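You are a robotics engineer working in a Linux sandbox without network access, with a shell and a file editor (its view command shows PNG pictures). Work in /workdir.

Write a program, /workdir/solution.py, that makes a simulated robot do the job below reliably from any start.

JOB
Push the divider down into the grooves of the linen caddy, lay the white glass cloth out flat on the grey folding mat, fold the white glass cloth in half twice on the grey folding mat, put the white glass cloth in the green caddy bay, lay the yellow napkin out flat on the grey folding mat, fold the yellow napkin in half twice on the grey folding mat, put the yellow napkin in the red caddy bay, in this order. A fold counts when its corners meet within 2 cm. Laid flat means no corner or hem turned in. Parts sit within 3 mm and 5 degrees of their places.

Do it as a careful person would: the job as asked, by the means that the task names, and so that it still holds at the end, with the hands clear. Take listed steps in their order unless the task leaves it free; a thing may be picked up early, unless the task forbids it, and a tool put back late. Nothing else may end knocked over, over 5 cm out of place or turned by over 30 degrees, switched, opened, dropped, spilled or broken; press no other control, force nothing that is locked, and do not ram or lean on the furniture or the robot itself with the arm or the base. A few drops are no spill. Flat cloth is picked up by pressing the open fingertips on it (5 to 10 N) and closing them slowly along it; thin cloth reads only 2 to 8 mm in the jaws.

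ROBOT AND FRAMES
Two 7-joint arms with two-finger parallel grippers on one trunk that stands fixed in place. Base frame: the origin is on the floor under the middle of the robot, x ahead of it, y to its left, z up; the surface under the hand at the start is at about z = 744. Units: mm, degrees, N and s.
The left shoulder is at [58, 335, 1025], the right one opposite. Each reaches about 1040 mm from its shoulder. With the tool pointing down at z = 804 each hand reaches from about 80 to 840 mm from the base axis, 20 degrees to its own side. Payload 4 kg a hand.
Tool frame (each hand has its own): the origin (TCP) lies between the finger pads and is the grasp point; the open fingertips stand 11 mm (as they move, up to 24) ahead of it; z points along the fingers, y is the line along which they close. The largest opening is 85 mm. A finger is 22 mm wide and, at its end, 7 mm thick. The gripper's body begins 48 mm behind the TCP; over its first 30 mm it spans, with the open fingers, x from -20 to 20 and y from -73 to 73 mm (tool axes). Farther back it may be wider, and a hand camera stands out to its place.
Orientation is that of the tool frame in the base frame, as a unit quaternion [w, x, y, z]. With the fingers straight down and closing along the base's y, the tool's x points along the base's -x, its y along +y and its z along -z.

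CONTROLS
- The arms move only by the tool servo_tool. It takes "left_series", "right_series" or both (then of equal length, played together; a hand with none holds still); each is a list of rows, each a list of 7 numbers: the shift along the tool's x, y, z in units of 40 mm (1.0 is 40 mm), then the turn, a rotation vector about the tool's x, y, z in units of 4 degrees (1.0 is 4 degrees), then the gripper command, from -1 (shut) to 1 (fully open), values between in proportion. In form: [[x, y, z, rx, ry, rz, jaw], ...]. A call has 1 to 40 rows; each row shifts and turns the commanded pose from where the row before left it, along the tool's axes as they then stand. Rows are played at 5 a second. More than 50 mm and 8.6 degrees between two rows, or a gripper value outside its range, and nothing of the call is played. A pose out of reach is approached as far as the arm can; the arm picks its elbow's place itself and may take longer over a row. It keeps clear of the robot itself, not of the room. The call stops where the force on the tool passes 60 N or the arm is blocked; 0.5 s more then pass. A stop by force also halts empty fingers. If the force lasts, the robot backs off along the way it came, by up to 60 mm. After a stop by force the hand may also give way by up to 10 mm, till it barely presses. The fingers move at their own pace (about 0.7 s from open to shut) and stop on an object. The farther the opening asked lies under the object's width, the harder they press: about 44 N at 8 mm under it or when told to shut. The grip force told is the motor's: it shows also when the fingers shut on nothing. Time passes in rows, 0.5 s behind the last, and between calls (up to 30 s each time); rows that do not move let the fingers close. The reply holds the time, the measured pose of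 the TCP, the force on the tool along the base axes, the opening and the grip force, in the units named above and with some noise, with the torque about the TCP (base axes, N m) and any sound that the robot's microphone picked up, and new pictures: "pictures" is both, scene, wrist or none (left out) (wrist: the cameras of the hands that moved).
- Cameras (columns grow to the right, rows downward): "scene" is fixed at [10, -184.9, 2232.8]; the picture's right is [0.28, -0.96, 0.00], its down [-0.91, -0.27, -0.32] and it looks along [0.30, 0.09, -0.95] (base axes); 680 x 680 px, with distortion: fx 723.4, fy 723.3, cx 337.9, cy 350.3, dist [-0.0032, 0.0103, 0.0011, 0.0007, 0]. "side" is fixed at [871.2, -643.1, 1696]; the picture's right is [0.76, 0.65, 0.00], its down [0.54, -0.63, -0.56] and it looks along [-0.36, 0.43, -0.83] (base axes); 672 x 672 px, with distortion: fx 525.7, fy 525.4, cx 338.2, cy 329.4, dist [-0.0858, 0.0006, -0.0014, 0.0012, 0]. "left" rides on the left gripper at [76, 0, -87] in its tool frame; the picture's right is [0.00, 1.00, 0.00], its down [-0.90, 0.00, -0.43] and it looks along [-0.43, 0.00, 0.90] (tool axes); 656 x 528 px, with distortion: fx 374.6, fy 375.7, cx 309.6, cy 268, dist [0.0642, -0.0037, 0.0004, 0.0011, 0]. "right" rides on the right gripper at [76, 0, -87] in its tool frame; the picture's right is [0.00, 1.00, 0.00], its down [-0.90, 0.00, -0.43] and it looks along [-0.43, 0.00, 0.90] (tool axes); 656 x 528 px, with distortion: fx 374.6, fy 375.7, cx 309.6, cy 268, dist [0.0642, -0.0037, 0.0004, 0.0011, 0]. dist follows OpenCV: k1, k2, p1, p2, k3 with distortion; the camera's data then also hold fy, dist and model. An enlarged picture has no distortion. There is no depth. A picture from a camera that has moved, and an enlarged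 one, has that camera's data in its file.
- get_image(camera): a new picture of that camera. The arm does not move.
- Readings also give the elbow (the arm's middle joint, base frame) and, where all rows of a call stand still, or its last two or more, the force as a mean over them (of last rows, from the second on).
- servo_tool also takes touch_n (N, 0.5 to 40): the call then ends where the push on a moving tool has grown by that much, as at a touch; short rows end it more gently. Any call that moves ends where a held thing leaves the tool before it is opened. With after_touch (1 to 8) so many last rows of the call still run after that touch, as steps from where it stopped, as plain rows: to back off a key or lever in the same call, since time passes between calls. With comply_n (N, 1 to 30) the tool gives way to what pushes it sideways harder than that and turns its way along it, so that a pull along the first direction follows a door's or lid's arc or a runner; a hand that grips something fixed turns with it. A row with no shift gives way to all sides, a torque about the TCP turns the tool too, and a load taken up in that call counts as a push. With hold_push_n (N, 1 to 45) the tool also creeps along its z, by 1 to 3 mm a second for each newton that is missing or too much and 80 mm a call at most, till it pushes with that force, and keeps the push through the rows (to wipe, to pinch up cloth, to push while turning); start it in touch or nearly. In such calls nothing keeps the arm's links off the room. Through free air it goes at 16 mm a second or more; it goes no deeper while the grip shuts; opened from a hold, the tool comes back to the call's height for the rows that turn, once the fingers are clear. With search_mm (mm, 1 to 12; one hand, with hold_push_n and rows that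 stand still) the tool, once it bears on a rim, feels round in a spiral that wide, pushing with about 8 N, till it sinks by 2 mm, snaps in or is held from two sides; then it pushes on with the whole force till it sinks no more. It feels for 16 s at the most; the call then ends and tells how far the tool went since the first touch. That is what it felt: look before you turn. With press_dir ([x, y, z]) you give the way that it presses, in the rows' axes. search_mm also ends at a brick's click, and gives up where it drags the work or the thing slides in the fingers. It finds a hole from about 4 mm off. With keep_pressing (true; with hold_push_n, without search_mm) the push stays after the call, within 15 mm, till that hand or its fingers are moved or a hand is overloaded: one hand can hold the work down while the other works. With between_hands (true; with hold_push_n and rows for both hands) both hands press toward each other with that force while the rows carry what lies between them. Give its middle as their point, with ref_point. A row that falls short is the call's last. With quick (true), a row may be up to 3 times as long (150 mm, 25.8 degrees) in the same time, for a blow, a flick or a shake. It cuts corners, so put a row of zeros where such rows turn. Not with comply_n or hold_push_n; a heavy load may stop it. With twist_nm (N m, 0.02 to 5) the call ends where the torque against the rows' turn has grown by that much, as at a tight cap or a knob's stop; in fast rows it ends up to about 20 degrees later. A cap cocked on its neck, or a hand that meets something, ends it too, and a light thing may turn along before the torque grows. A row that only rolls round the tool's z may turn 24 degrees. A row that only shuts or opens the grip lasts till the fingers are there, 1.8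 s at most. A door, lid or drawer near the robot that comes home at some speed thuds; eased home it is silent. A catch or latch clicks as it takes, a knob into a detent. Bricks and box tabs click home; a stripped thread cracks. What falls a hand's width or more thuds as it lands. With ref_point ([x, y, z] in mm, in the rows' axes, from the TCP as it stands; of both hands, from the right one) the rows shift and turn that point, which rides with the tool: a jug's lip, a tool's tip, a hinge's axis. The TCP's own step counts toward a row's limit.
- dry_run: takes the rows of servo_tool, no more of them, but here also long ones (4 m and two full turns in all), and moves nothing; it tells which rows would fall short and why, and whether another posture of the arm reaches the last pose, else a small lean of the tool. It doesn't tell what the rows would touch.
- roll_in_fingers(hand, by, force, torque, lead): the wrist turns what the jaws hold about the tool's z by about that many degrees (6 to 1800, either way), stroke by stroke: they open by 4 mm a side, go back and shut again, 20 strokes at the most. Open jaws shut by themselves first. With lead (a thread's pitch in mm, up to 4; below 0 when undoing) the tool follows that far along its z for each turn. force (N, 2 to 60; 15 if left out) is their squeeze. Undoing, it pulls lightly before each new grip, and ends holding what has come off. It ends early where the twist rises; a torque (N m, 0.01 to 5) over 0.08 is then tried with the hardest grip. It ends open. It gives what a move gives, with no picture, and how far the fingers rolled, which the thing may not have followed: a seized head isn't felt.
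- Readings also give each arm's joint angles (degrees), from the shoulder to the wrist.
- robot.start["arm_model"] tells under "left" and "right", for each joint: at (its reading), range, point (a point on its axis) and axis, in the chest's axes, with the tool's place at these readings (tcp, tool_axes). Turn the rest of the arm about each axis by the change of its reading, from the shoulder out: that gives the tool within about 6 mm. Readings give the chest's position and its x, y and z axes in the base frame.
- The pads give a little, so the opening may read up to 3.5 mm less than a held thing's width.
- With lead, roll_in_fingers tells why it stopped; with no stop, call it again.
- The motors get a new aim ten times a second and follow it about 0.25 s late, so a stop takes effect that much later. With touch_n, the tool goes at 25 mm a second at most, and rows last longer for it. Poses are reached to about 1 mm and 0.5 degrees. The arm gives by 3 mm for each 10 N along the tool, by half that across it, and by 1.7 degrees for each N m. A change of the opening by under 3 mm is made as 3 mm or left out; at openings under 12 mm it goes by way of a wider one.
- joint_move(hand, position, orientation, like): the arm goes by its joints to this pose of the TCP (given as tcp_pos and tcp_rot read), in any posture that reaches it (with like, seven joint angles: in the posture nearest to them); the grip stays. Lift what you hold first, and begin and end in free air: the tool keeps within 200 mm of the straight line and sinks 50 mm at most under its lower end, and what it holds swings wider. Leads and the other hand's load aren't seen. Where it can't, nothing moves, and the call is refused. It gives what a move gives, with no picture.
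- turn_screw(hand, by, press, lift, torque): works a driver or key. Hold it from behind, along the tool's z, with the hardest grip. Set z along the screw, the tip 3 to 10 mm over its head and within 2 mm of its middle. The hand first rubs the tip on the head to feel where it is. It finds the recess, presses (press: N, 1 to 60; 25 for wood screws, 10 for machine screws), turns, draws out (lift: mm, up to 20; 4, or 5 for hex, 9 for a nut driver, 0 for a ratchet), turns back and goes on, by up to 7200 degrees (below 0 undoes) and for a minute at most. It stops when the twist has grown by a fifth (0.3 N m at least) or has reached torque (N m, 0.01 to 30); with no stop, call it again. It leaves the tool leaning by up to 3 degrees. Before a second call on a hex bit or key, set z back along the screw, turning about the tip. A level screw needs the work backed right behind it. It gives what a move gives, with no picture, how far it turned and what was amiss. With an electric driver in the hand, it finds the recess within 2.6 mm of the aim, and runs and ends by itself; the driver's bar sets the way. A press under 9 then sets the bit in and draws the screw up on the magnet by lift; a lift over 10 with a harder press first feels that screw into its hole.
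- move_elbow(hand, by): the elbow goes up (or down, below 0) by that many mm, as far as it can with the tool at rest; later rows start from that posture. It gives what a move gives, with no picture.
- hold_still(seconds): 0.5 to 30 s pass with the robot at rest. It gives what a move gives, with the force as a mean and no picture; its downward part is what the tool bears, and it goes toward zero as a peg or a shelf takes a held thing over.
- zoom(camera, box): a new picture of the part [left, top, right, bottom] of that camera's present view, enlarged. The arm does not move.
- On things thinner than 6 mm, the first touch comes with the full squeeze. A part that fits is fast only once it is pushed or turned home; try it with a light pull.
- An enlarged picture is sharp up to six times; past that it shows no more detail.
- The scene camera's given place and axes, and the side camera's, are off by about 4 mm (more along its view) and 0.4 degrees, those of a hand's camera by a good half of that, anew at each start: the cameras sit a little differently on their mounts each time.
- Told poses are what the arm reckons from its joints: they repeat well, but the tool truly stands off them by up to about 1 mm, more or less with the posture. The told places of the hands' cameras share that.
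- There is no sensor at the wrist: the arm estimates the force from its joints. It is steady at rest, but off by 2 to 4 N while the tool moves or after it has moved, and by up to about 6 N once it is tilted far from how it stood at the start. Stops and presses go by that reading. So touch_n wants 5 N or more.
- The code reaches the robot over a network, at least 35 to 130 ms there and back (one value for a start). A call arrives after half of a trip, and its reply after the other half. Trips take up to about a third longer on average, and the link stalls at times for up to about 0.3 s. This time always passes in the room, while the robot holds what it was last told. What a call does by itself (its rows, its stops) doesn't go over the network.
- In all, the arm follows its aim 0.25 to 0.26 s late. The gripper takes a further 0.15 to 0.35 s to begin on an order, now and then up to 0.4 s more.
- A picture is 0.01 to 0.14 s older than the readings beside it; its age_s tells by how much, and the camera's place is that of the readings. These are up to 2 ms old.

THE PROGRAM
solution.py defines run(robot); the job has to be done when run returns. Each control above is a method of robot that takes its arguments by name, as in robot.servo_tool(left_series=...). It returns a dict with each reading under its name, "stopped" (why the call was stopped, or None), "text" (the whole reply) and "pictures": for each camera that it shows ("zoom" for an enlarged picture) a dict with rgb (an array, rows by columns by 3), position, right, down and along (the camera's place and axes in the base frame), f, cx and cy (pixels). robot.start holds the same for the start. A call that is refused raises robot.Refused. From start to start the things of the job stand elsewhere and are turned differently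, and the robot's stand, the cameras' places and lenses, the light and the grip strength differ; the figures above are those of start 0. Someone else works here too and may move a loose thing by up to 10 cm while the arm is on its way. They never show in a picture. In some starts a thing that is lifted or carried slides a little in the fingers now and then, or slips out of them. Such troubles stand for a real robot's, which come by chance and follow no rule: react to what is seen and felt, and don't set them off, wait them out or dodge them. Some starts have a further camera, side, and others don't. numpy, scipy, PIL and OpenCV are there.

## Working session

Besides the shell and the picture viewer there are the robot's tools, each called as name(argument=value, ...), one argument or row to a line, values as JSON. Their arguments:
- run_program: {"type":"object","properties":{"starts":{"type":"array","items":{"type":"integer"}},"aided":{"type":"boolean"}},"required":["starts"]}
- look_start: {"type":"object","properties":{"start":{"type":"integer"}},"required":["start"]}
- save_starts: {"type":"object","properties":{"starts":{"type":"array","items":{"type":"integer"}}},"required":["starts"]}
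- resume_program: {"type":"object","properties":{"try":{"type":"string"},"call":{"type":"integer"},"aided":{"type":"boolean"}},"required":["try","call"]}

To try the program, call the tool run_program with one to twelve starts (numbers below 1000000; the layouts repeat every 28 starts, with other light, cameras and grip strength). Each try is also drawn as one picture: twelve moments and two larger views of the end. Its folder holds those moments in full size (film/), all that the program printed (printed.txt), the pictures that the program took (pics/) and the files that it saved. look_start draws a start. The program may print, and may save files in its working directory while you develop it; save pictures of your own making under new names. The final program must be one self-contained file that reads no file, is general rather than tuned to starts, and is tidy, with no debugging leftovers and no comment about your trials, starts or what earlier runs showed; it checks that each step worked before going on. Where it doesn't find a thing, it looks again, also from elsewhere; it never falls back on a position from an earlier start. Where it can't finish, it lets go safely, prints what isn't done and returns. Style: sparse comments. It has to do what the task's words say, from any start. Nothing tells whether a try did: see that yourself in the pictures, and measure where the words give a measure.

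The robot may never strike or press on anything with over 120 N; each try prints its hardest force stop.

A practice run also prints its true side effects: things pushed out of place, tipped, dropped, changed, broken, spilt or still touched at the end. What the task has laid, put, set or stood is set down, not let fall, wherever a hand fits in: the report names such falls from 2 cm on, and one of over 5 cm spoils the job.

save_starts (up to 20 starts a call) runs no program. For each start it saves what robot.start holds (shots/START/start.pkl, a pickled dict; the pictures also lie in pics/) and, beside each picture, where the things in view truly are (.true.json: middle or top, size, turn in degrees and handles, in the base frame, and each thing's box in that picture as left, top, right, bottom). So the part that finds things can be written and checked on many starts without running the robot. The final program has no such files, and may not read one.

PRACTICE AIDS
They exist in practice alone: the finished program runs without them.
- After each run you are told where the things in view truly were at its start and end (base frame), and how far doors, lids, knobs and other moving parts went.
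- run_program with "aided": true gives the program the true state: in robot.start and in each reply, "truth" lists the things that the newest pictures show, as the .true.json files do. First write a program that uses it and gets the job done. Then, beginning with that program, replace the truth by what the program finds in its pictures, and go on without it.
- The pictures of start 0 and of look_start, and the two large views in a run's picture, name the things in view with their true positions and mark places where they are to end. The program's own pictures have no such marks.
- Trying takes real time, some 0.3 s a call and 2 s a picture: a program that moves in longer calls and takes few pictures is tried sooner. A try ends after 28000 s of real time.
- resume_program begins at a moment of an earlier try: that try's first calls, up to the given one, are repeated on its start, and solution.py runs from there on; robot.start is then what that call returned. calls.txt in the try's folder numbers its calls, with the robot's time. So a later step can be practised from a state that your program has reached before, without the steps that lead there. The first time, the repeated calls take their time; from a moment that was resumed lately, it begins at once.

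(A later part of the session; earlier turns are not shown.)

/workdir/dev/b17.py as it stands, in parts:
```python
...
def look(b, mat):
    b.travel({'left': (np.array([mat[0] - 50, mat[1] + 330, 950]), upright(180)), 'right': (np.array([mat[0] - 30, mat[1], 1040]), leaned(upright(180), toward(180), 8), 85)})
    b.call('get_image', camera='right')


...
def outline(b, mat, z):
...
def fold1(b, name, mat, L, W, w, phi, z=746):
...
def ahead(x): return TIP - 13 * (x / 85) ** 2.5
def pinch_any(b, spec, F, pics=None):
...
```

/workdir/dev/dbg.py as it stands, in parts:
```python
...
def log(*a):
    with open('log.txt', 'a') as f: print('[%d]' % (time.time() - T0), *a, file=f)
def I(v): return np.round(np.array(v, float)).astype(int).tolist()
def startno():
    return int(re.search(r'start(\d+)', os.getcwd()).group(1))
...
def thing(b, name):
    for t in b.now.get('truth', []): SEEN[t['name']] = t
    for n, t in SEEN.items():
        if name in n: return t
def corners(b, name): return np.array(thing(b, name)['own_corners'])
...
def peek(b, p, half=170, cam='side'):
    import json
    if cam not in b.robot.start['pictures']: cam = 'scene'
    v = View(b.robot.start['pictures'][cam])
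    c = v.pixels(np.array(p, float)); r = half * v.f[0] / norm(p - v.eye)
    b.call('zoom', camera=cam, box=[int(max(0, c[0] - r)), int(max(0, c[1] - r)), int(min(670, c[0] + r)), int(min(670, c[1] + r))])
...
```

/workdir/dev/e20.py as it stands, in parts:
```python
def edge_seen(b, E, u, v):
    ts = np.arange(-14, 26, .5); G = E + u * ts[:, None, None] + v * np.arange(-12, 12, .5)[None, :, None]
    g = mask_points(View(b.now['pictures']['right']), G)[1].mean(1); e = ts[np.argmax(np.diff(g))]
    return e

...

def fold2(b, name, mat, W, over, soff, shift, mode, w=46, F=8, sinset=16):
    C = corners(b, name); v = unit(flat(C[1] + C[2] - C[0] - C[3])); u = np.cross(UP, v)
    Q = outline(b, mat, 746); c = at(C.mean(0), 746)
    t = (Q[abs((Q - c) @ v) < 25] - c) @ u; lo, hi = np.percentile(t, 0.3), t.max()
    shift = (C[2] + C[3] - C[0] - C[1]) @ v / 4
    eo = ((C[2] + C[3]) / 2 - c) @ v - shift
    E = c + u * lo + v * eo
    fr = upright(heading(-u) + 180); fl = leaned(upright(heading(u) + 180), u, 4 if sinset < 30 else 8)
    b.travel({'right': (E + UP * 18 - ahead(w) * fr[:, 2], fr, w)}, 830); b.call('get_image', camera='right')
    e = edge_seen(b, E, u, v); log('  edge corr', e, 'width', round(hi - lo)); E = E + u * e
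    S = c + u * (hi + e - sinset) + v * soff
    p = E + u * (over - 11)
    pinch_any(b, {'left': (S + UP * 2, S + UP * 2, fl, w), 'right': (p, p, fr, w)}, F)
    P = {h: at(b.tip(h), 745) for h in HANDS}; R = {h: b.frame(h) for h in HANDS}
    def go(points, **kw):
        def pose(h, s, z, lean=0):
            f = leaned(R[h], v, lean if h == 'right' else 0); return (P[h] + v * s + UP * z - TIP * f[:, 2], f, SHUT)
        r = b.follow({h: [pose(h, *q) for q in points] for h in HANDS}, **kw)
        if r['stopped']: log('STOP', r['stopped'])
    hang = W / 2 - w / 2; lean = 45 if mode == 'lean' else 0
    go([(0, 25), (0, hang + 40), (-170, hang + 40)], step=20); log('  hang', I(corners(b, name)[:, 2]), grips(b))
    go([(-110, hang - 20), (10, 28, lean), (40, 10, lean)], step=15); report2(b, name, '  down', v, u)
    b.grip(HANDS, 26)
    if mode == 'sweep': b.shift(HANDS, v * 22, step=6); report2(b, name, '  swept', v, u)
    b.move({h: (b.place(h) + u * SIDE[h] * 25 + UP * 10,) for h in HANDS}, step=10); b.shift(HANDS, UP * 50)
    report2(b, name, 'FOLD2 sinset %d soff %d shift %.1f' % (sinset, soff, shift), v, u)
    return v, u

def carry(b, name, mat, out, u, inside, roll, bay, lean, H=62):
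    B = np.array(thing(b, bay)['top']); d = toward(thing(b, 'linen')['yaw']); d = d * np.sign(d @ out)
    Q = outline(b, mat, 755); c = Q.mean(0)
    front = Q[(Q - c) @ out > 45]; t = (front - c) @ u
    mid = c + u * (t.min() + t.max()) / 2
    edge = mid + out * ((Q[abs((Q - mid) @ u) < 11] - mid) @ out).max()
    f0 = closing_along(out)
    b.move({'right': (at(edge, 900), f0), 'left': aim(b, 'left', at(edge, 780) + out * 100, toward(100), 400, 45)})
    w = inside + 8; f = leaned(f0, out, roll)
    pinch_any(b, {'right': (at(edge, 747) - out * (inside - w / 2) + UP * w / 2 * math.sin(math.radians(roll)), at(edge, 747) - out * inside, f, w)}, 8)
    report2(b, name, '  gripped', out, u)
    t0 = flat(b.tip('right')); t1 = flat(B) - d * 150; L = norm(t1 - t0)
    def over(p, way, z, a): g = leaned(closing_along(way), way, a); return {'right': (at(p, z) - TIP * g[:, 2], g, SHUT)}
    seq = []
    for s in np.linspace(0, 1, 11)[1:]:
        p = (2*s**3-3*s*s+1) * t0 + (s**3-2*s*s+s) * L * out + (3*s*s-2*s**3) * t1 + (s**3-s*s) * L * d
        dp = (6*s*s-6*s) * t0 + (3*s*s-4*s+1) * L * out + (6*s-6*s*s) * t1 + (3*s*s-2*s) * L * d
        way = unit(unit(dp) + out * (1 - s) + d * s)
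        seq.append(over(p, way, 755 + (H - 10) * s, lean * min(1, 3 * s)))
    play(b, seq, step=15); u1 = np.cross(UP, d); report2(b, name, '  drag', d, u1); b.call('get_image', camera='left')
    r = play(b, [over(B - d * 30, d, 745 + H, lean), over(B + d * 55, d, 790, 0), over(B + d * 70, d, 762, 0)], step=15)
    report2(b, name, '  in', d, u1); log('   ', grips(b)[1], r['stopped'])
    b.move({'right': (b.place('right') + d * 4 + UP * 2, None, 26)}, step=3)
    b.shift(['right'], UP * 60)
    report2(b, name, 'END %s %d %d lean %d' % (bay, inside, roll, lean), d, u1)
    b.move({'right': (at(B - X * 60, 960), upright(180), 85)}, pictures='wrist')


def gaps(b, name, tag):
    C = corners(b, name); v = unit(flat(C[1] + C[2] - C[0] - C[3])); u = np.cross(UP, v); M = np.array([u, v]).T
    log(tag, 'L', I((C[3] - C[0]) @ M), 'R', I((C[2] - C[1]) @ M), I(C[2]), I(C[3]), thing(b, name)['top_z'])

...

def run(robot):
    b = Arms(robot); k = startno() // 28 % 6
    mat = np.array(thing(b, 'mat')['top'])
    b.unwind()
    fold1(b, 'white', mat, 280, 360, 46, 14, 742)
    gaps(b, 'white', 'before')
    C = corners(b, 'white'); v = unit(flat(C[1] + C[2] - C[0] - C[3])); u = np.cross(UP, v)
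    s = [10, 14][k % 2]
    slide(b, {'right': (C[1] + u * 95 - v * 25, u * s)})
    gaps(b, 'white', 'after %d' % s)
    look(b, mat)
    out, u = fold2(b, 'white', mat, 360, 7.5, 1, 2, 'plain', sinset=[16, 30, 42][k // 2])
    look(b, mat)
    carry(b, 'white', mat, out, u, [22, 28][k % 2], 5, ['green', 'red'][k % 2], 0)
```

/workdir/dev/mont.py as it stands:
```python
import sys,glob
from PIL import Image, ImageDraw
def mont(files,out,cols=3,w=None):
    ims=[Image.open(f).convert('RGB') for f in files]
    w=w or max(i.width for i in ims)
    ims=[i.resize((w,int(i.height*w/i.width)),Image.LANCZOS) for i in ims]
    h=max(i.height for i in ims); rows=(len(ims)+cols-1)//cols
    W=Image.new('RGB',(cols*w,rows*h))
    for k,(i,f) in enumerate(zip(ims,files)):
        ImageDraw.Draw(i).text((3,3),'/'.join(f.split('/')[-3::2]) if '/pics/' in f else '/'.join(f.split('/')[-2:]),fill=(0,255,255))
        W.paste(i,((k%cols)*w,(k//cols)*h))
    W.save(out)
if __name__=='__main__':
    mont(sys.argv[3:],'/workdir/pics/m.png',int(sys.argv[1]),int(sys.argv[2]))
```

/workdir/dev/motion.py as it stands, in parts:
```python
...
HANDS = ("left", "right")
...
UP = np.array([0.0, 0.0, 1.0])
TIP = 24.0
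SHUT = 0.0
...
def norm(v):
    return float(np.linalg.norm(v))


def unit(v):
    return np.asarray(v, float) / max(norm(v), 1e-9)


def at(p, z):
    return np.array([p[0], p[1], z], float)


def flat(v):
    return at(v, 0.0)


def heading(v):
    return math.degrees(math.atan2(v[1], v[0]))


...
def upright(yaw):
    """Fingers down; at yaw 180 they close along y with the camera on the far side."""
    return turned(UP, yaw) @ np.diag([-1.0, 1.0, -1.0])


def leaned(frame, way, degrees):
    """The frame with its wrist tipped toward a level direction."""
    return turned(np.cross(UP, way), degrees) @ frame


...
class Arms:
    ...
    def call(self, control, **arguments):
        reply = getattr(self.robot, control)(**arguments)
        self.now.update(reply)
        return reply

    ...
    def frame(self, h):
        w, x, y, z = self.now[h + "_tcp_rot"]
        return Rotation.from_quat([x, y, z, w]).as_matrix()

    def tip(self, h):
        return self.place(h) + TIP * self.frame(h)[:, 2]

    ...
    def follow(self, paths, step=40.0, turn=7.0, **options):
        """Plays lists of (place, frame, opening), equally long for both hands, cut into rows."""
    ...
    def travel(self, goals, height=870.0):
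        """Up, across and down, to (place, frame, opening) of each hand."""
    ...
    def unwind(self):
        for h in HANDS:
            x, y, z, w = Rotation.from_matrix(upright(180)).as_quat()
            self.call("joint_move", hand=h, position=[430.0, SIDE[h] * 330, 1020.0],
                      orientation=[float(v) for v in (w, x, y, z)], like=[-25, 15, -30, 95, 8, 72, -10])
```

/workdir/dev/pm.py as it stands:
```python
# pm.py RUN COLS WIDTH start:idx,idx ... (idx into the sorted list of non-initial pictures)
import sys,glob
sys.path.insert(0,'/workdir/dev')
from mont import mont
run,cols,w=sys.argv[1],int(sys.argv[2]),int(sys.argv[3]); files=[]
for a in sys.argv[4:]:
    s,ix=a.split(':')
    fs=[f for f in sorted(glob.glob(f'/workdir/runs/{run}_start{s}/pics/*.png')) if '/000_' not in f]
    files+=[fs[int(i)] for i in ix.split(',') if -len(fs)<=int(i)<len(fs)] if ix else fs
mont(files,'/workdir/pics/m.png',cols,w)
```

```bash
cd /workdir; python - <<'E'
src=open('dev/e20.py').read()
head=src[:src.index('def fold2')]
tail=src[src.index('def carry'):src.index('def run(')]
open('dev/b21.py','w').write(head+tail+'''
def grab2(b, name, mat, over, soff, sinset, w=46, F=8):
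    C = corners(b, name); v = unit(flat(C[1] + C[2] - C[0] - C[3])); u = np.cross(UP, v)
    Q = outline(b, mat, 746); c = at(C.mean(0), 746)
    t = (Q[abs((Q - c) @ v) < 25] - c) @ u; lo, hi = np.percentile(t, 0.3), t.max()
    E = c + u * lo
    fr = upright(heading(-u) + 180); fl = leaned(upright(heading(u) + 180), u, 4 if sinset < 30 else 8)
    b.travel({'right': (E + UP * 18 - ahead(w) * fr[:, 2], fr, w)}, 830); b.call('get_image', camera='right')
    e = edge_seen(b, E, u, v); log('  edge corr', e, 'width', round(hi - lo)); E = E + u * e
    S = c + u * (hi + e - sinset) + v * soff
    p = E + u * (over - 11)
    pinch_any(b, {'left': (S + UP * 2, S + UP * 2, fl, w), 'right': (p, p, fr, w)}, F)
    return v, u
''')
E
cat > dev/e21.py <<'E'

def run(robot):
    b = Arms(robot); k = startno() // 28 % 6; name = 'white'
    mat = np.array(thing(b, 'mat')['top'])
    b.unwind()
    fold1(b, name, mat, 280, 360, 46, 14, 742)
    gaps(b, name, 'gaps')
    look(b, mat)
    v, u = grab2(b, name, mat, 8.5, 0, 42)
    P = {h: at(b.tip(h), 745) for h in HANDS}; R = {h: b.frame(h) for h in HANDS}; c = (P['left'] + P['right']) / 2
    def go(d, points, tag=None, **kw):
        r = b.follow({h: [(P[h] + d * (s - 85) + UP * z - TIP * R[h][:, 2], R[h], SHUT) for s, z in points] for h in HANDS}, **kw)
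        if r['stopped']: log('STOP', r['stopped'])
        if tag:
            C = corners(b, name); log(tag, points[-1], 's', I((C - c) @ d + 85), 'b', I((C - c) @ -u), 'z', I(C[:, 2] - 745), 'spread', round(max(norm(p - q) for p in C for q in C)))
    go(v, [(85, 25), (85, 197)], step=20)
    order = [(v, 'R', 167), (-v, 'L', 167), (v, 'R', 150)] if k % 2 == 0 else [(v, 'R', 150), (-v, 'L', 150), (v, 'R', 180)]
    for d, tag, T in order:
        go(d, [(0, 197)], tag + ' hang', step=20)
        if tag == 'R' and T == order[0][2]: peek(b, c + UP * 90 - d * 85, 130)
        go(d, [(0, T), (40, T - 40)], '   ', step=12)
        go(d, [(T - 70, 70)], '   ', step=15)
        go(d, [(T - 20, 20)], '   ', step=15)
        if tag == 'R' and T == order[0][2]: peek(b, c, 130)
        go(d, [(180, 10)], '   ', step=15)
        if T != order[2][2] or tag == 'L': go(d, [(150, 50), (60, 140), (30, 197)], step=25)
E
cat dev/motion.py dev/view.py dev/dbg.py dev/b17.py dev/b21.py dev/e21.py > solution.py; python -c "import solution"
```

```text
(no output)
```

run_program(
  starts=[11,39,67,95,123,151],
  aided=true,
)

```text
start 11: the program ran to its end; ended at 108 s after 42 calls; force stops 0; side effects: glass cloth is still touched; picture: runs/027_start11/film.png
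truly, at the start (base frame, mm): linen caddy middle [528.0, -486.0, 761.0], turned -80.0 degrees; divider middle [715.0, -19.0, 781.0], turned -75.0 degrees; white glass cloth middle [453.0, 321.0, 741.0], its own corners [[297.0, 499.0, 741.0], [320.0, 139.0, 741.0], [600.0, 148.0, 741.0], [576.0, 509.0, 741.0]], 100% lying open; grey folding mat top [485.0, -95.0, 744.0], turned -90.0 degrees; green caddy bay top [429.0, -503.0, 747.0], turned -80.0 degrees; yellow napkin middle [661.0, 326.0, 740.0], its own corners [[515.0, 493.0, 741.0], [495.0, 192.0, 741.0], [798.0, 166.0, 741.0], [817.0, 468.0, 742.0]], 100% lying open; red caddy bay top [626.0, -469.0, 747.0], turned -80.0 degrees; slotted rest middle [715.0, -19.0, 752.0], turned -75.0 degrees
truly, at the end (base frame, mm): linen caddy middle [528.0, -486.0, 761.0], turned -80.0 degrees; divider middle [715.0, -19.0, 781.0], turned -75.0 degrees; white glass cloth middle [466.0, -123.0, 755.0], its own corners [[377.0, -52.0, 745.0], [392.0, -73.0, 745.0], [382.0, -65.0, 746.0], [395.0, -57.0, 747.0]], 24% lying open; grey folding mat top [485.0, -95.0, 744.0], turned -90.0 degrees; green caddy bay top [429.0, -503.0, 747.0], turned -80.0 degrees; yellow napkin middle [661.0, 326.0, 740.0], its own corners [[515.0, 493.0, 741.0], [495.0, 192.0, 741.0], [798.0, 166.0, 741.0], [817.0, 468.0, 742.0]], 100% lying open; red caddy bay top [626.0, -469.0, 747.0], turned -80.0 degrees; slotted rest middle [715.0, -19.0, 752.0], turned -75.0 degrees; leaflet middle [864.0, -378.0, 873.0], turned -91.0 degrees

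start 39: the program ran to its end; ended at 112 s after 42 calls; force stops 0; side effects: glass cloth is still touched; picture: runs/027_start39/film.png
truly, at the start (base frame, mm): linen caddy middle [528.0, -486.0, 761.0], turned -80.0 degrees; divider middle [715.0, -19.0, 781.0], turned -75.0 degrees; white glass cloth middle [453.0, 321.0, 741.0], its own corners [[297.0, 499.0, 741.0], [320.0, 139.0, 741.0], [600.0, 148.0, 741.0], [576.0, 509.0, 741.0]], 100% lying open; grey folding mat top [485.0, -95.0, 744.0], turned -90.0 degrees; green caddy bay top [429.0, -503.0, 747.0], turned -80.0 degrees; yellow napkin middle [661.0, 326.0, 740.0], its own corners [[515.0, 493.0, 741.0], [495.0, 192.0, 741.0], [798.0, 166.0, 741.0], [817.0, 468.0, 742.0]], 100% lying open; red caddy bay top [626.0, -469.0, 747.0], turned -80.0 degrees; slotted rest middle [715.0, -19.0, 752.0], turned -75.0 degrees
truly, at the end (base frame, mm): linen caddy middle [528.0, -486.0, 761.0], turned -80.0 degrees; divider middle [715.0, -19.0, 781.0], turned -75.0 degrees; white glass cloth middle [471.0, -121.0, 753.0], its own corners [[380.0, -45.0, 746.0], [418.0, -53.0, 745.0], [398.0, -49.0, 746.0], [393.0, -42.0, 748.0]], 25% lying open; grey folding mat top [485.0, -95.0, 744.0], turned -90.0 degrees; green caddy bay top [429.0, -503.0, 747.0], turned -80.0 degrees; yellow napkin middle [661.0, 326.0, 740.0], its own corners [[515.0, 493.0, 741.0], [495.0, 191.0, 741.0], [798.0, 166.0, 741.0], [817.0, 468.0, 742.0]], 100% lying open; red caddy bay top [626.0, -469.0, 747.0], turned -80.0 degrees; slotted rest middle [715.0, -19.0, 752.0], turned -75.0 degrees; leaflet middle [864.0, -378.0, 873.0], turned -91.0 degrees

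start 67: the program ran to its end; ended at 110 s after 42 calls; force stops 0; side effects: glass cloth is still touched; picture: runs/027_start67/film.png
truly, at the start (base frame, mm): linen caddy middle [528.0, -486.0, 761.0], turned -80.0 degrees; divider middle [715.0, -19.0, 781.0], turned -75.0 degrees; white glass cloth middle [453.0, 321.0, 741.0], its own corners [[297.0, 499.0, 741.0], [320.0, 139.0, 741.0], [600.0, 148.0, 741.0], [576.0, 509.0, 741.0]], 100% lying open; grey folding mat top [485.0, -95.0, 744.0], turned -90.0 degrees; green caddy bay top [429.0, -503.0, 747.0], turned -80.0 degrees; yellow napkin middle [661.0, 326.0, 740.0], its own corners [[515.0, 493.0, 741.0], [495.0, 192.0, 741.0], [798.0, 166.0, 741.0], [817.0, 468.0, 742.0]], 100% lying open; red caddy bay top [626.0, -469.0, 747.0], turned -80.0 degrees; slotted rest middle [715.0, -19.0, 752.0], turned -75.0 degrees
truly, at the end (base frame, mm): linen caddy middle [528.0, -486.0, 761.0], turned -80.0 degrees; divider middle [715.0, -19.0, 781.0], turned -75.0 degrees; white glass cloth middle [475.0, -121.0, 756.0], its own corners [[386.0, -44.0, 745.0], [435.0, -61.0, 745.0], [411.0, -47.0, 745.0], [406.0, -46.0, 747.0]], 24% lying open; grey folding mat top [485.0, -95.0, 744.0], turned -90.0 degrees; green caddy bay top [429.0, -503.0, 747.0], turned -80.0 degrees; yellow napkin middle [661.0, 326.0, 740.0], its own corners [[515.0, 493.0, 741.0], [495.0, 192.0, 741.0], [798.0, 166.0, 741.0], [817.0, 468.0, 742.0]], 100% lying open; red caddy bay top [626.0, -469.0, 747.0], turned -80.0 degrees; slotted rest middle [715.0, -19.0, 752.0], turned -75.0 degrees; leaflet middle [864.0, -378.0, 873.0], turned -91.0 degrees

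start 95: the program ran to its end; ended at 109 s after 42 calls; force stops 0; side effects: glass cloth is still touched; picture: runs/027_start95/film.png
truly, at the start (base frame, mm): linen caddy middle [528.0, -486.0, 761.0], turned -80.0 degrees; divider middle [715.0, -19.0, 781.0], turned -75.0 degrees; white glass cloth middle [453.0, 321.0, 741.0], its own corners [[297.0, 499.0, 741.0], [320.0, 139.0, 741.0], [600.0, 148.0, 741.0], [576.0, 509.0, 741.0]], 100% lying open; grey folding mat top [485.0, -95.0, 744.0], turned -90.0 degrees; green caddy bay top [429.0, -503.0, 747.0], turned -80.0 degrees; yellow napkin middle [661.0, 326.0, 740.0], its own corners [[515.0, 493.0, 741.0], [495.0, 192.0, 741.0], [798.0, 166.0, 741.0], [817.0, 468.0, 742.0]], 100% lying open; red caddy bay top [626.0, -469.0, 747.0], turned -80.0 degrees; slotted rest middle [715.0, -19.0, 752.0], turned -75.0 degrees
truly, at the end (base frame, mm): linen caddy middle [528.0, -486.0, 761.0], turned -80.0 degrees; divider middle [715.0, -19.0, 781.0], turned -75.0 degrees; white glass cloth middle [471.0, -123.0, 753.0], its own corners [[376.0, -70.0, 756.0], [421.0, -62.0, 745.0], [400.0, -54.0, 745.0], [378.0, -61.0, 746.0]], 26% lying open; grey folding mat top [485.0, -95.0, 744.0], turned -90.0 degrees; green caddy bay top [429.0, -503.0, 747.0], turned -80.0 degrees; yellow napkin middle [661.0, 326.0, 740.0], its own corners [[515.0, 493.0, 741.0], [495.0, 192.0, 741.0], [798.0, 166.0, 741.0], [817.0, 468.0, 742.0]], 100% lying open; red caddy bay top [626.0, -469.0, 747.0], turned -80.0 degrees; slotted rest middle [715.0, -19.0, 752.0], turned -75.0 degrees; leaflet middle [864.0, -378.0, 873.0], turned -91.0 degrees

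start 123: the program ran to its end; ended at 107 s after 42 calls; force stops 0; side effects: glass cloth is still touched; picture: runs/027_start123/film.png
truly, at the start (base frame, mm): linen caddy middle [528.0, -486.0, 761.0], turned -80.0 degrees; divider middle [715.0, -19.0, 781.0], turned -75.0 degrees; white glass cloth middle [453.0, 321.0, 741.0], its own corners [[297.0, 499.0, 741.0], [320.0, 139.0, 741.0], [600.0, 148.0, 741.0], [576.0, 509.0, 741.0]], 100% lying open; grey folding mat top [485.0, -95.0, 744.0], turned -90.0 degrees; green caddy bay top [429.0, -503.0, 747.0], turned -80.0 degrees; yellow napkin middle [661.0, 326.0, 740.0], its own corners [[515.0, 493.0, 741.0], [495.0, 192.0, 741.0], [798.0, 166.0, 741.0], [817.0, 468.0, 742.0]], 100% lying open; red caddy bay top [626.0, -469.0, 747.0], turned -80.0 degrees; leaflet middle [864.0, -378.0, 873.0], turned -91.0 degrees; slotted rest middle [715.0, -19.0, 752.0], turned -75.0 degrees
truly, at the end (base frame, mm): linen caddy middle [528.0, -486.0, 761.0], turned -80.0 degrees; divider middle [715.0, -19.0, 781.0], turned -75.0 degrees; white glass cloth middle [469.0, -113.0, 750.0], its own corners [[375.0, -50.0, 747.0], [389.0, -50.0, 745.0], [388.0, -45.0, 746.0], [388.0, -42.0, 748.0]], 26% lying open; grey folding mat top [485.0, -95.0, 744.0], turned -90.0 degrees; green caddy bay top [429.0, -503.0, 747.0], turned -80.0 degrees; yellow napkin middle [661.0, 326.0, 740.0], its own corners [[515.0, 493.0, 741.0], [495.0, 192.0, 741.0], [798.0, 166.0, 741.0], [817.0, 468.0, 742.0]], 100% lying open; red caddy bay top [626.0, -469.0, 747.0], turned -80.0 degrees; slotted rest middle [715.0, -19.0, 752.0], turned -75.0 degrees; leaflet middle [864.0, -378.0, 873.0],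 turned -91.0 degrees

start 151: the program ran to its end; ended at 108 s after 42 calls; force stops 0; side effects: glass cloth is still touched; picture: runs/027_start151/film.png
truly, at the start (base frame, mm): linen caddy middle [528.0, -486.0, 761.0], turned -80.0 degrees; divider middle [715.0, -19.0, 781.0], turned -75.0 degrees; white glass cloth middle [453.0, 321.0, 741.0], its own corners [[297.0, 499.0, 741.0], [320.0, 139.0, 741.0], [600.0, 148.0, 741.0], [576.0, 509.0, 741.0]], 100% lying open; grey folding mat top [485.0, -95.0, 744.0], turned -90.0 degrees; green caddy bay top [429.0, -503.0, 747.0], turned -80.0 degrees; yellow napkin middle [661.0, 326.0, 740.0], its own corners [[515.0, 493.0, 741.0], [495.0, 192.0, 741.0], [798.0, 166.0, 741.0], [817.0, 468.0, 742.0]], 100% lying open; red caddy bay top [626.0, -469.0, 747.0], turned -80.0 degrees; slotted rest middle [715.0, -19.0, 752.0], turned -75.0 degrees; leaflet middle [864.0, -378.0, 873.0], turned -91.0 degrees
truly, at the end (base frame, mm): linen caddy middle [528.0, -486.0, 761.0], turned -80.0 degrees; divider middle [715.0, -19.0, 781.0], turned -75.0 degrees; white glass cloth middle [507.0, -96.0, 756.0], its own corners [[374.0, -52.0, 745.0], [395.0, -69.0, 745.0], [564.0, -27.0, 748.0], [543.0, 1.0, 745.0]], 32% lying open; grey folding mat top [485.0, -95.0, 744.0], turned -90.0 degrees; green caddy bay top [429.0, -503.0, 747.0], turned -80.0 degrees; yellow napkin middle [661.0, 326.0, 740.0], its own corners [[515.0, 493.0, 741.0], [495.0, 192.0, 741.0], [798.0, 166.0, 741.0], [817.0, 468.0, 742.0]], 100% lying open; red caddy bay top [626.0, -469.0, 747.0], turned -80.0 degrees; slotted rest middle [715.0, -19.0, 752.0], turned -75.0 degrees; leaflet middle [864.0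, -378.0, 873.0], turned -91.0 degrees
```

```bash
cd /workdir; for s in 11 39 67 95 123 151; do echo == $s; tail -n +7 runs/027_start$s/log.txt | grep -v -e err -e edge; done
```

```text
== 11
[87] gaps L [4, 12] R [5, 10] [448, -290, 745] [365, 60, 745] 759.0
[140]   pinch [(2.4, 6.3, 747), (3.2, 5.9, 746)] 773.0
[163] R hang (0, 197) s [-15, 20, 18, -12] b [32, 47, 44, 31] z [28, 49, 31, 33] spread 43
[175]     (40, 127) s [-18, 43, 11, -9] b [35, 43, 38, 33] z [0, 0, 0, 0] spread 62
[184]     (97, 70) s [-18, 44, 11, -10] b [35, 44, 38, 33] z [0, 0, 0, 0] spread 63
[193]     (147, 20) s [-19, 47, 12, -10] b [34, 44, 38, 32] z [0, 0, 0, 0] spread 67
[202]     (180, 10) s [7, 47, 23, 16] b [30, 44, 39, 30] z [0, 0, 0, 1] spread 42
[228] L hang (0, 197) s [18, -3, 9, 17] b [34, 40, 49, 29] z [31, 37, 31, 34] spread 23
[238]     (40, 127) s [13, -18, 2, 2] b [36, 38, 48, 26] z [0, 0, 0, 0] spread 32
[246]     (97, 70) s [13, -18, 2, 3] b [37, 38, 48, 22] z [0, 0, 0, 0] spread 32
[254]     (147, 20) s [13, -9, 3, 1] b [37, 44, 49, 19] z [0, 10, 0, 3] spread 31
[260]     (180, 10) s [21, 21, 16, 23] b [28, 42, 50, 14] z [0, 2, 0, 1] spread 36
[283] R hang (0, 197) s [-31, -6, -10, -19] b [42, 39, 51, 36] z [32, 38, 31, 33] spread 25
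[292]     (40, 110) s [-10, 22, 12, 13] b [45, 36, 46, 35] z [0, 0, 3, 5] spread 33
[298]     (80, 70) s [-11, 22, 12, 15] b [45, 36, 45, 34] z [0, 0, 3, 5] spread 34
[306]     (130, 20) s [-11, 23, 13, 16] b [45, 37, 45, 34] z [0, 0, 2, 5] spread 35
[314]     (180, 10) s [19, 44, 34, 29] b [53, 44, 51, 37] z [0, 0, 1, 2] spread 27
== 39
[87] gaps L [6, 11] R [3, 9] [445, -288, 745] [367, 63, 745] 759.0
[147]   pinch [(1.9, 22.5, 747), (2.7, 8.8, 746)] 776.0
[171] R hang (0, 197) s [-3, 27, 30, -2] b [42, 11, 30, 34] z [38, 36, 31, 32] spread 42
[184]     (40, 110) s [-13, 26, 27, -13] b [46, 9, 32, 34] z [0, 0, 0, 0] spread 54
[191]     (80, 70) s [-14, 26, 27, -13] b [46, 9, 32, 34] z [0, 0, 0, 0] spread 55
[200]     (130, 20) s [-23, 26, 26, -15] b [48, 9, 32, 35] z [0, 0, 0, 0] spread 63
[211]     (180, 10) s [19, 31, 29, 17] b [50, 12, 29, 33] z [0, 0, 0, 1] spread 39
[245] L hang (0, 197) s [20, -2, 6, 12] b [58, 12, 32, 40] z [40, 35, 30, 33] spread 51
[256]     (40, 110) s [18, -5, 4, 11] b [52, 10, 29, 35] z [0, 0, 0, 1] spread 48
[264]     (80, 70) s [18, -5, 4, 11] b [52, 10, 29, 35] z [0, 0, 0, 1] spread 48
[271]     (130, 20) s [33, -5, 4, 11] b [51, 13, 30, 35] z [0, 0, 0, 0] spread 54
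[279]     (180, 10) s [28, 19, 15, 22] b [51, 11, 30, 34] z [0, 2, 0, 1] spread 41
[304] R hang (0, 197) s [-28, -8, -15, -29] b [48, 11, 28, 39] z [39, 36, 31, 36] spread 43
[313]     (40, 140) s [6, 28, 19, 8] b [48, 10, 30, 39] z [0, 0, 0, 0] spread 44
[322]     (110, 70) s [5, 28, 19, 8] b [47, 10, 30, 38] z [1, 0, 0, 2] spread 44
[331]     (160, 20) s [1, 29, 21, 9] b [47, 10, 29, 37] z [0, 0, 0, 1] spread 46
[337]     (180, 10) s [17, 33, 25, 17] b [45, 11, 29, 33] z [1, 0, 1, 3] spread 38
== 67
[85] gaps L [6, 12] R [4, 9] [450, -288, 745] [368, 61, 745] 759.0
[141]   pinch [(3.7, 5.9, 747), (2.8, 4.4, 746)] 778.0
[167] R hang (0, 197) s [-26, 24, -1, -21] b [40, 13, 25, 32] z [34, 38, 28, 33] spread 57
[180]     (40, 127) s [-6, 37, 13, -5] b [42, 13, 27, 33] z [1, 0, 0, 0] spread 52
[189]     (97, 70) s [-5, 37, 13, -5] b [42, 13, 27, 33] z [1, 0, 0, 0] spread 51
[198]     (147, 20) s [-14, 38, 10, -11] b [38, 14, 26, 30] z [0, 0, 0, 0] spread 58
[208]     (180, 10) s [17, 45, 32, 18] b [40, 13, 26, 33] z [1, 0, 0, 0] spread 39
[238] L hang (0, 197) s [21, 5, 15, 20] b [49, 14, 27, 36] z [41, 36, 29, 33] spread 39
[248]     (40, 127) s [2, -32, -25, -7] b [43, 1, 19, 27] z [0, 1, 0, 0] spread 54
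[257]     (97, 70) s [4, -13, -15, -12] b [36, 9, 19, 11] z [1, 4, 0, 0] spread 32
[265]     (147, 20) s [5, -4, -7, -6] b [27, 2, 13, 7] z [0, 3, 1, 0] spread 27
[272]     (180, 10) s [28, 25, 20, 19] b [36, 8, 26, 20] z [0, 7, 1, 0] spread 29
[296] R hang (0, 197) s [-39, -5, -17, -17] b [37, -5, 27, 32] z [37, 35, 30, 33] spread 54
[308]     (40, 110) s [-17, 28, 19, 19] b [36, -2, 23, 27] z [0, 0, 0, 1] spread 59
[314]     (80, 70) s [-17, 28, 19, 19] b [36, -2, 23, 27] z [0, 0, 0, 1] spread 59
[323]     (130, 20) s [-17, 28, 18, 19] b [36, -2, 23, 28] z [0, 0, 0, 1] spread 59
[332]     (180, 10) s [17, 45, 26, 24] b [40, -3, 17, 22] z [0, 0, 0, 1] spread 52
== 95
[81] gaps L [7, 10] R [4, 9] [450, -290, 745] [368, 61, 745] 759.0
[145]   pinch [(3.1, 9.7, 747), (3.6, 5.8, 745)] 779.0
[168] R hang (0, 197) s [-46, 7, 6, -27] b [42, 4, 24, 46] z [42, 37, 29, 35] spread 65
[182]     (40, 110) s [-21, 24, 24, -7] b [46, 5, 25, 44] z [0, 0, 0, 0] spread 60
[189]     (80, 70) s [-22, 24, 24, -8] b [47, 5, 25, 41] z [0, 0, 0, 0] spread 62
[198]     (130, 20) s [-19, 23, 23, -5] b [58, 5, 24, 41] z [11, 0, 0, 0] spread 68
[209]     (180, 10) s [29, 21, 17, 16] b [64, 5, 24, 47] z [0, 0, 0, 0] spread 60
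[243] L hang (0, 197) s [26, -4, 10, 22] b [62, 11, 28, 49] z [46, 33, 29, 34] spread 60
[254]     (40, 110) s [16, -13, 6, 9] b [59, 6, 26, 46] z [0, 0, 0, 0] spread 60
[261]     (80, 70) s [16, -13, 5, 10] b [59, 6, 27, 46] z [0, 0, 0, 0] spread 60
[269]     (130, 20) s [17, -18, 6, 10] b [60, 9, 27, 46] z [0, 3, 0, 0] spread 61
[276]     (180, 10) s [34, 17, 13, 28] b [62, 7, 28, 53] z [0, 4, 0, 1] spread 57
[300] R hang (0, 197) s [-53, 1, -7, -20] b [33, 9, 28, 49] z [41, 33, 28, 34] spread 60
[308]     (40, 140) s [-18, 41, 29, 27] b [43, 10, 29, 51] z [0, 0, 0, 0] spread 67
[317]     (110, 70) s [-20, 41, 29, 32] b [8, 10, 29, 52] z [8, 0, 0, 1] spread 69
[325]     (160, 20) s [39, 41, 29, 32] b [64, 10, 29, 52] z [5, 0, 0, 1] spread 54
[330]     (180, 10) s [39, 41, 29, 30] b [56, 10, 29, 52] z [11, 0, 0, 1] spread 47
== 123
[81] gaps L [6, 12] R [3, 7] [450, -288, 745] [367, 59, 745] 759.0
[135]   pinch [(2.4, 5.6, 747), (3.6, 4.0, 746)] 777.0
[156] R hang (0, 197) s [-28, -1, -4, -25] b [45, 43, 43, 39] z [34, 39, 29, 34] spread 28
[167]     (40, 127) s [-13, 9, 10, -7] b [54, 46, 47, 42] z [0, 2, 0, 0] spread 24
[176]     (97, 70) s [-23, 9, 9, -16] b [55, 46, 47, 43] z [1, 2, 0, 9] spread 34
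[184]     (147, 20) s [-9, 11, 8, 2] b [55, 45, 46, 44] z [7, 0, 0, 16] spread 24
[194]     (180, 10) s [15, 26, 17, 25] b [45, 40, 40, 39] z [2, 0, 1, 3] spread 12
[220] L hang (0, 197) s [-16, -21, -19, -14] b [67, 43, 45, 43] z [49, 36, 31, 34] spread 28
[230]     (40, 127) s [45, 4, 3, 13] b [70, 47, 47, 44] z [0, 4, 2, 0] spread 47
[237]     (97, 70) s [41, 5, 3, 11] b [71, 46, 47, 41] z [0, 5, 2, 0] spread 45
[248]     (147, 20) s [40, 0, -1, 11] b [71, 46, 47, 41] z [0, 6, 2, 0] spread 48
[254]     (180, 10) s [42, 19, 15, 24] b [71, 47, 49, 43] z [0, 8, 1, 0] spread 35
[280] R hang (0, 197) s [-23, 8, 2, 0] b [49, 43, 43, 40] z [37, 38, 29, 32] spread 32
[291]     (40, 110) s [-10, 8, 6, 5] b [56, 45, 43, 41] z [0, 3, 1, 0] spread 21
[298]     (80, 70) s [-10, 8, 6, 5] b [56, 44, 43, 41] z [0, 3, 1, 0] spread 22
[305]     (130, 20) s [-17, 9, 6, 5] b [57, 43, 42, 41] z [4, 0, 0, 0] spread 30
[312]     (180, 10) s [19, 22, 17, 14] b [55, 41, 41, 40] z [2, 0, 1, 3] spread 15
== 151
[87] gaps L [5, 13] R [4, 7] [451, -289, 745] [365, 57, 745] 760.0
[151]   pinch [(2.7, 1.9, 747), (4.8, 4.2, 747)] 776.0
[173] R hang (0, 197) s [-16, -9, 57, -23] b [54, 41, -115, -94] z [30, 36, 0, 0] spread 187
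[187]     (40, 110) s [1, 15, 56, -22] b [55, 42, -120, -94] z [0, 0, 0, 0] spread 183
[194]     (80, 70) s [1, 14, 56, -22] b [56, 42, -120, -94] z [0, 0, 0, 1] spread 184
[202]     (130, 20) s [-6, 14, 61, -24] b [61, 42, -118, -98] z [0, 0, 0, 0] spread 191
[212]     (180, 10) s [19, 39, 93, -12] b [63, 43, -112, -124] z [0, 0, 0, 0] spread 190
[238] L hang (0, 197) s [12, -9, 6, 62] b [56, 43, -122, -134] z [30, 35, 0, 0] spread 199
[249]     (40, 110) s [5, -16, 5, 63] b [55, 41, -122, -133] z [0, 0, 0, 0] spread 197
[256]     (80, 70) s [5, -16, 5, 63] b [56, 41, -122, -133] z [0, 0, 0, 0] spread 198
[263]     (130, 20) s [4, -17, 5, 63] b [56, 41, -122, -133] z [0, 0, 0, 0] spread 199
[270]     (180, 10) s [17, 20, 6, 64] b [57, 47, -122, -135] z [0, 2, 0, 0] spread 198
[293] R hang (0, 197) s [-13, 0, 31, -7] b [57, 45, -129, -124] z [32, 36, 0, 0] spread 194
[301]     (40, 140) s [25, 41, 30, -8] b [57, 43, -128, -125] z [0, 0, 0, 0] spread 185
[309]     (110, 70) s [24, 43, 30, -10] b [57, 42, -128, -129] z [2, 0, 0, 0] spread 189
[317]     (160, 20) s [21, 42, 37, -8] b [60, 43, -132, -128] z [0, 0, 4, 0] spread 194
[321]     (180, 10) s [20, 41, 42, 9] b [59, 43, -131, -118] z [0, 0, 3, 0] spread 192
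```

```bash
cd /workdir; ls runs/027_start95/pics runs/027_start39/pics; python dev/pm.py 027 4 480 95:2,3 39:2,3 123:2,3 11:2,3 67:2,3
```

```text
runs/027_start39/pics:
000_left.json
000_left.png
000_right.json
000_right.png
000_scene.json
000_scene.png
000_side.json
000_side.png
023_right.json
023_right.png
026_right.json
026_right.png
036_zoom.json
036_zoom.png
041_zoom.json
041_zoom.png

runs/027_start95/pics:
000_left.json
000_left.png
000_right.json
000_right.png
000_scene.json
000_scene.png
000_side.json
000_side.png
022_right.json
022_right.png
025_right.json
025_right.png
035_zoom.json
035_zoom.png
040_zoom.json
040_zoom.png
```

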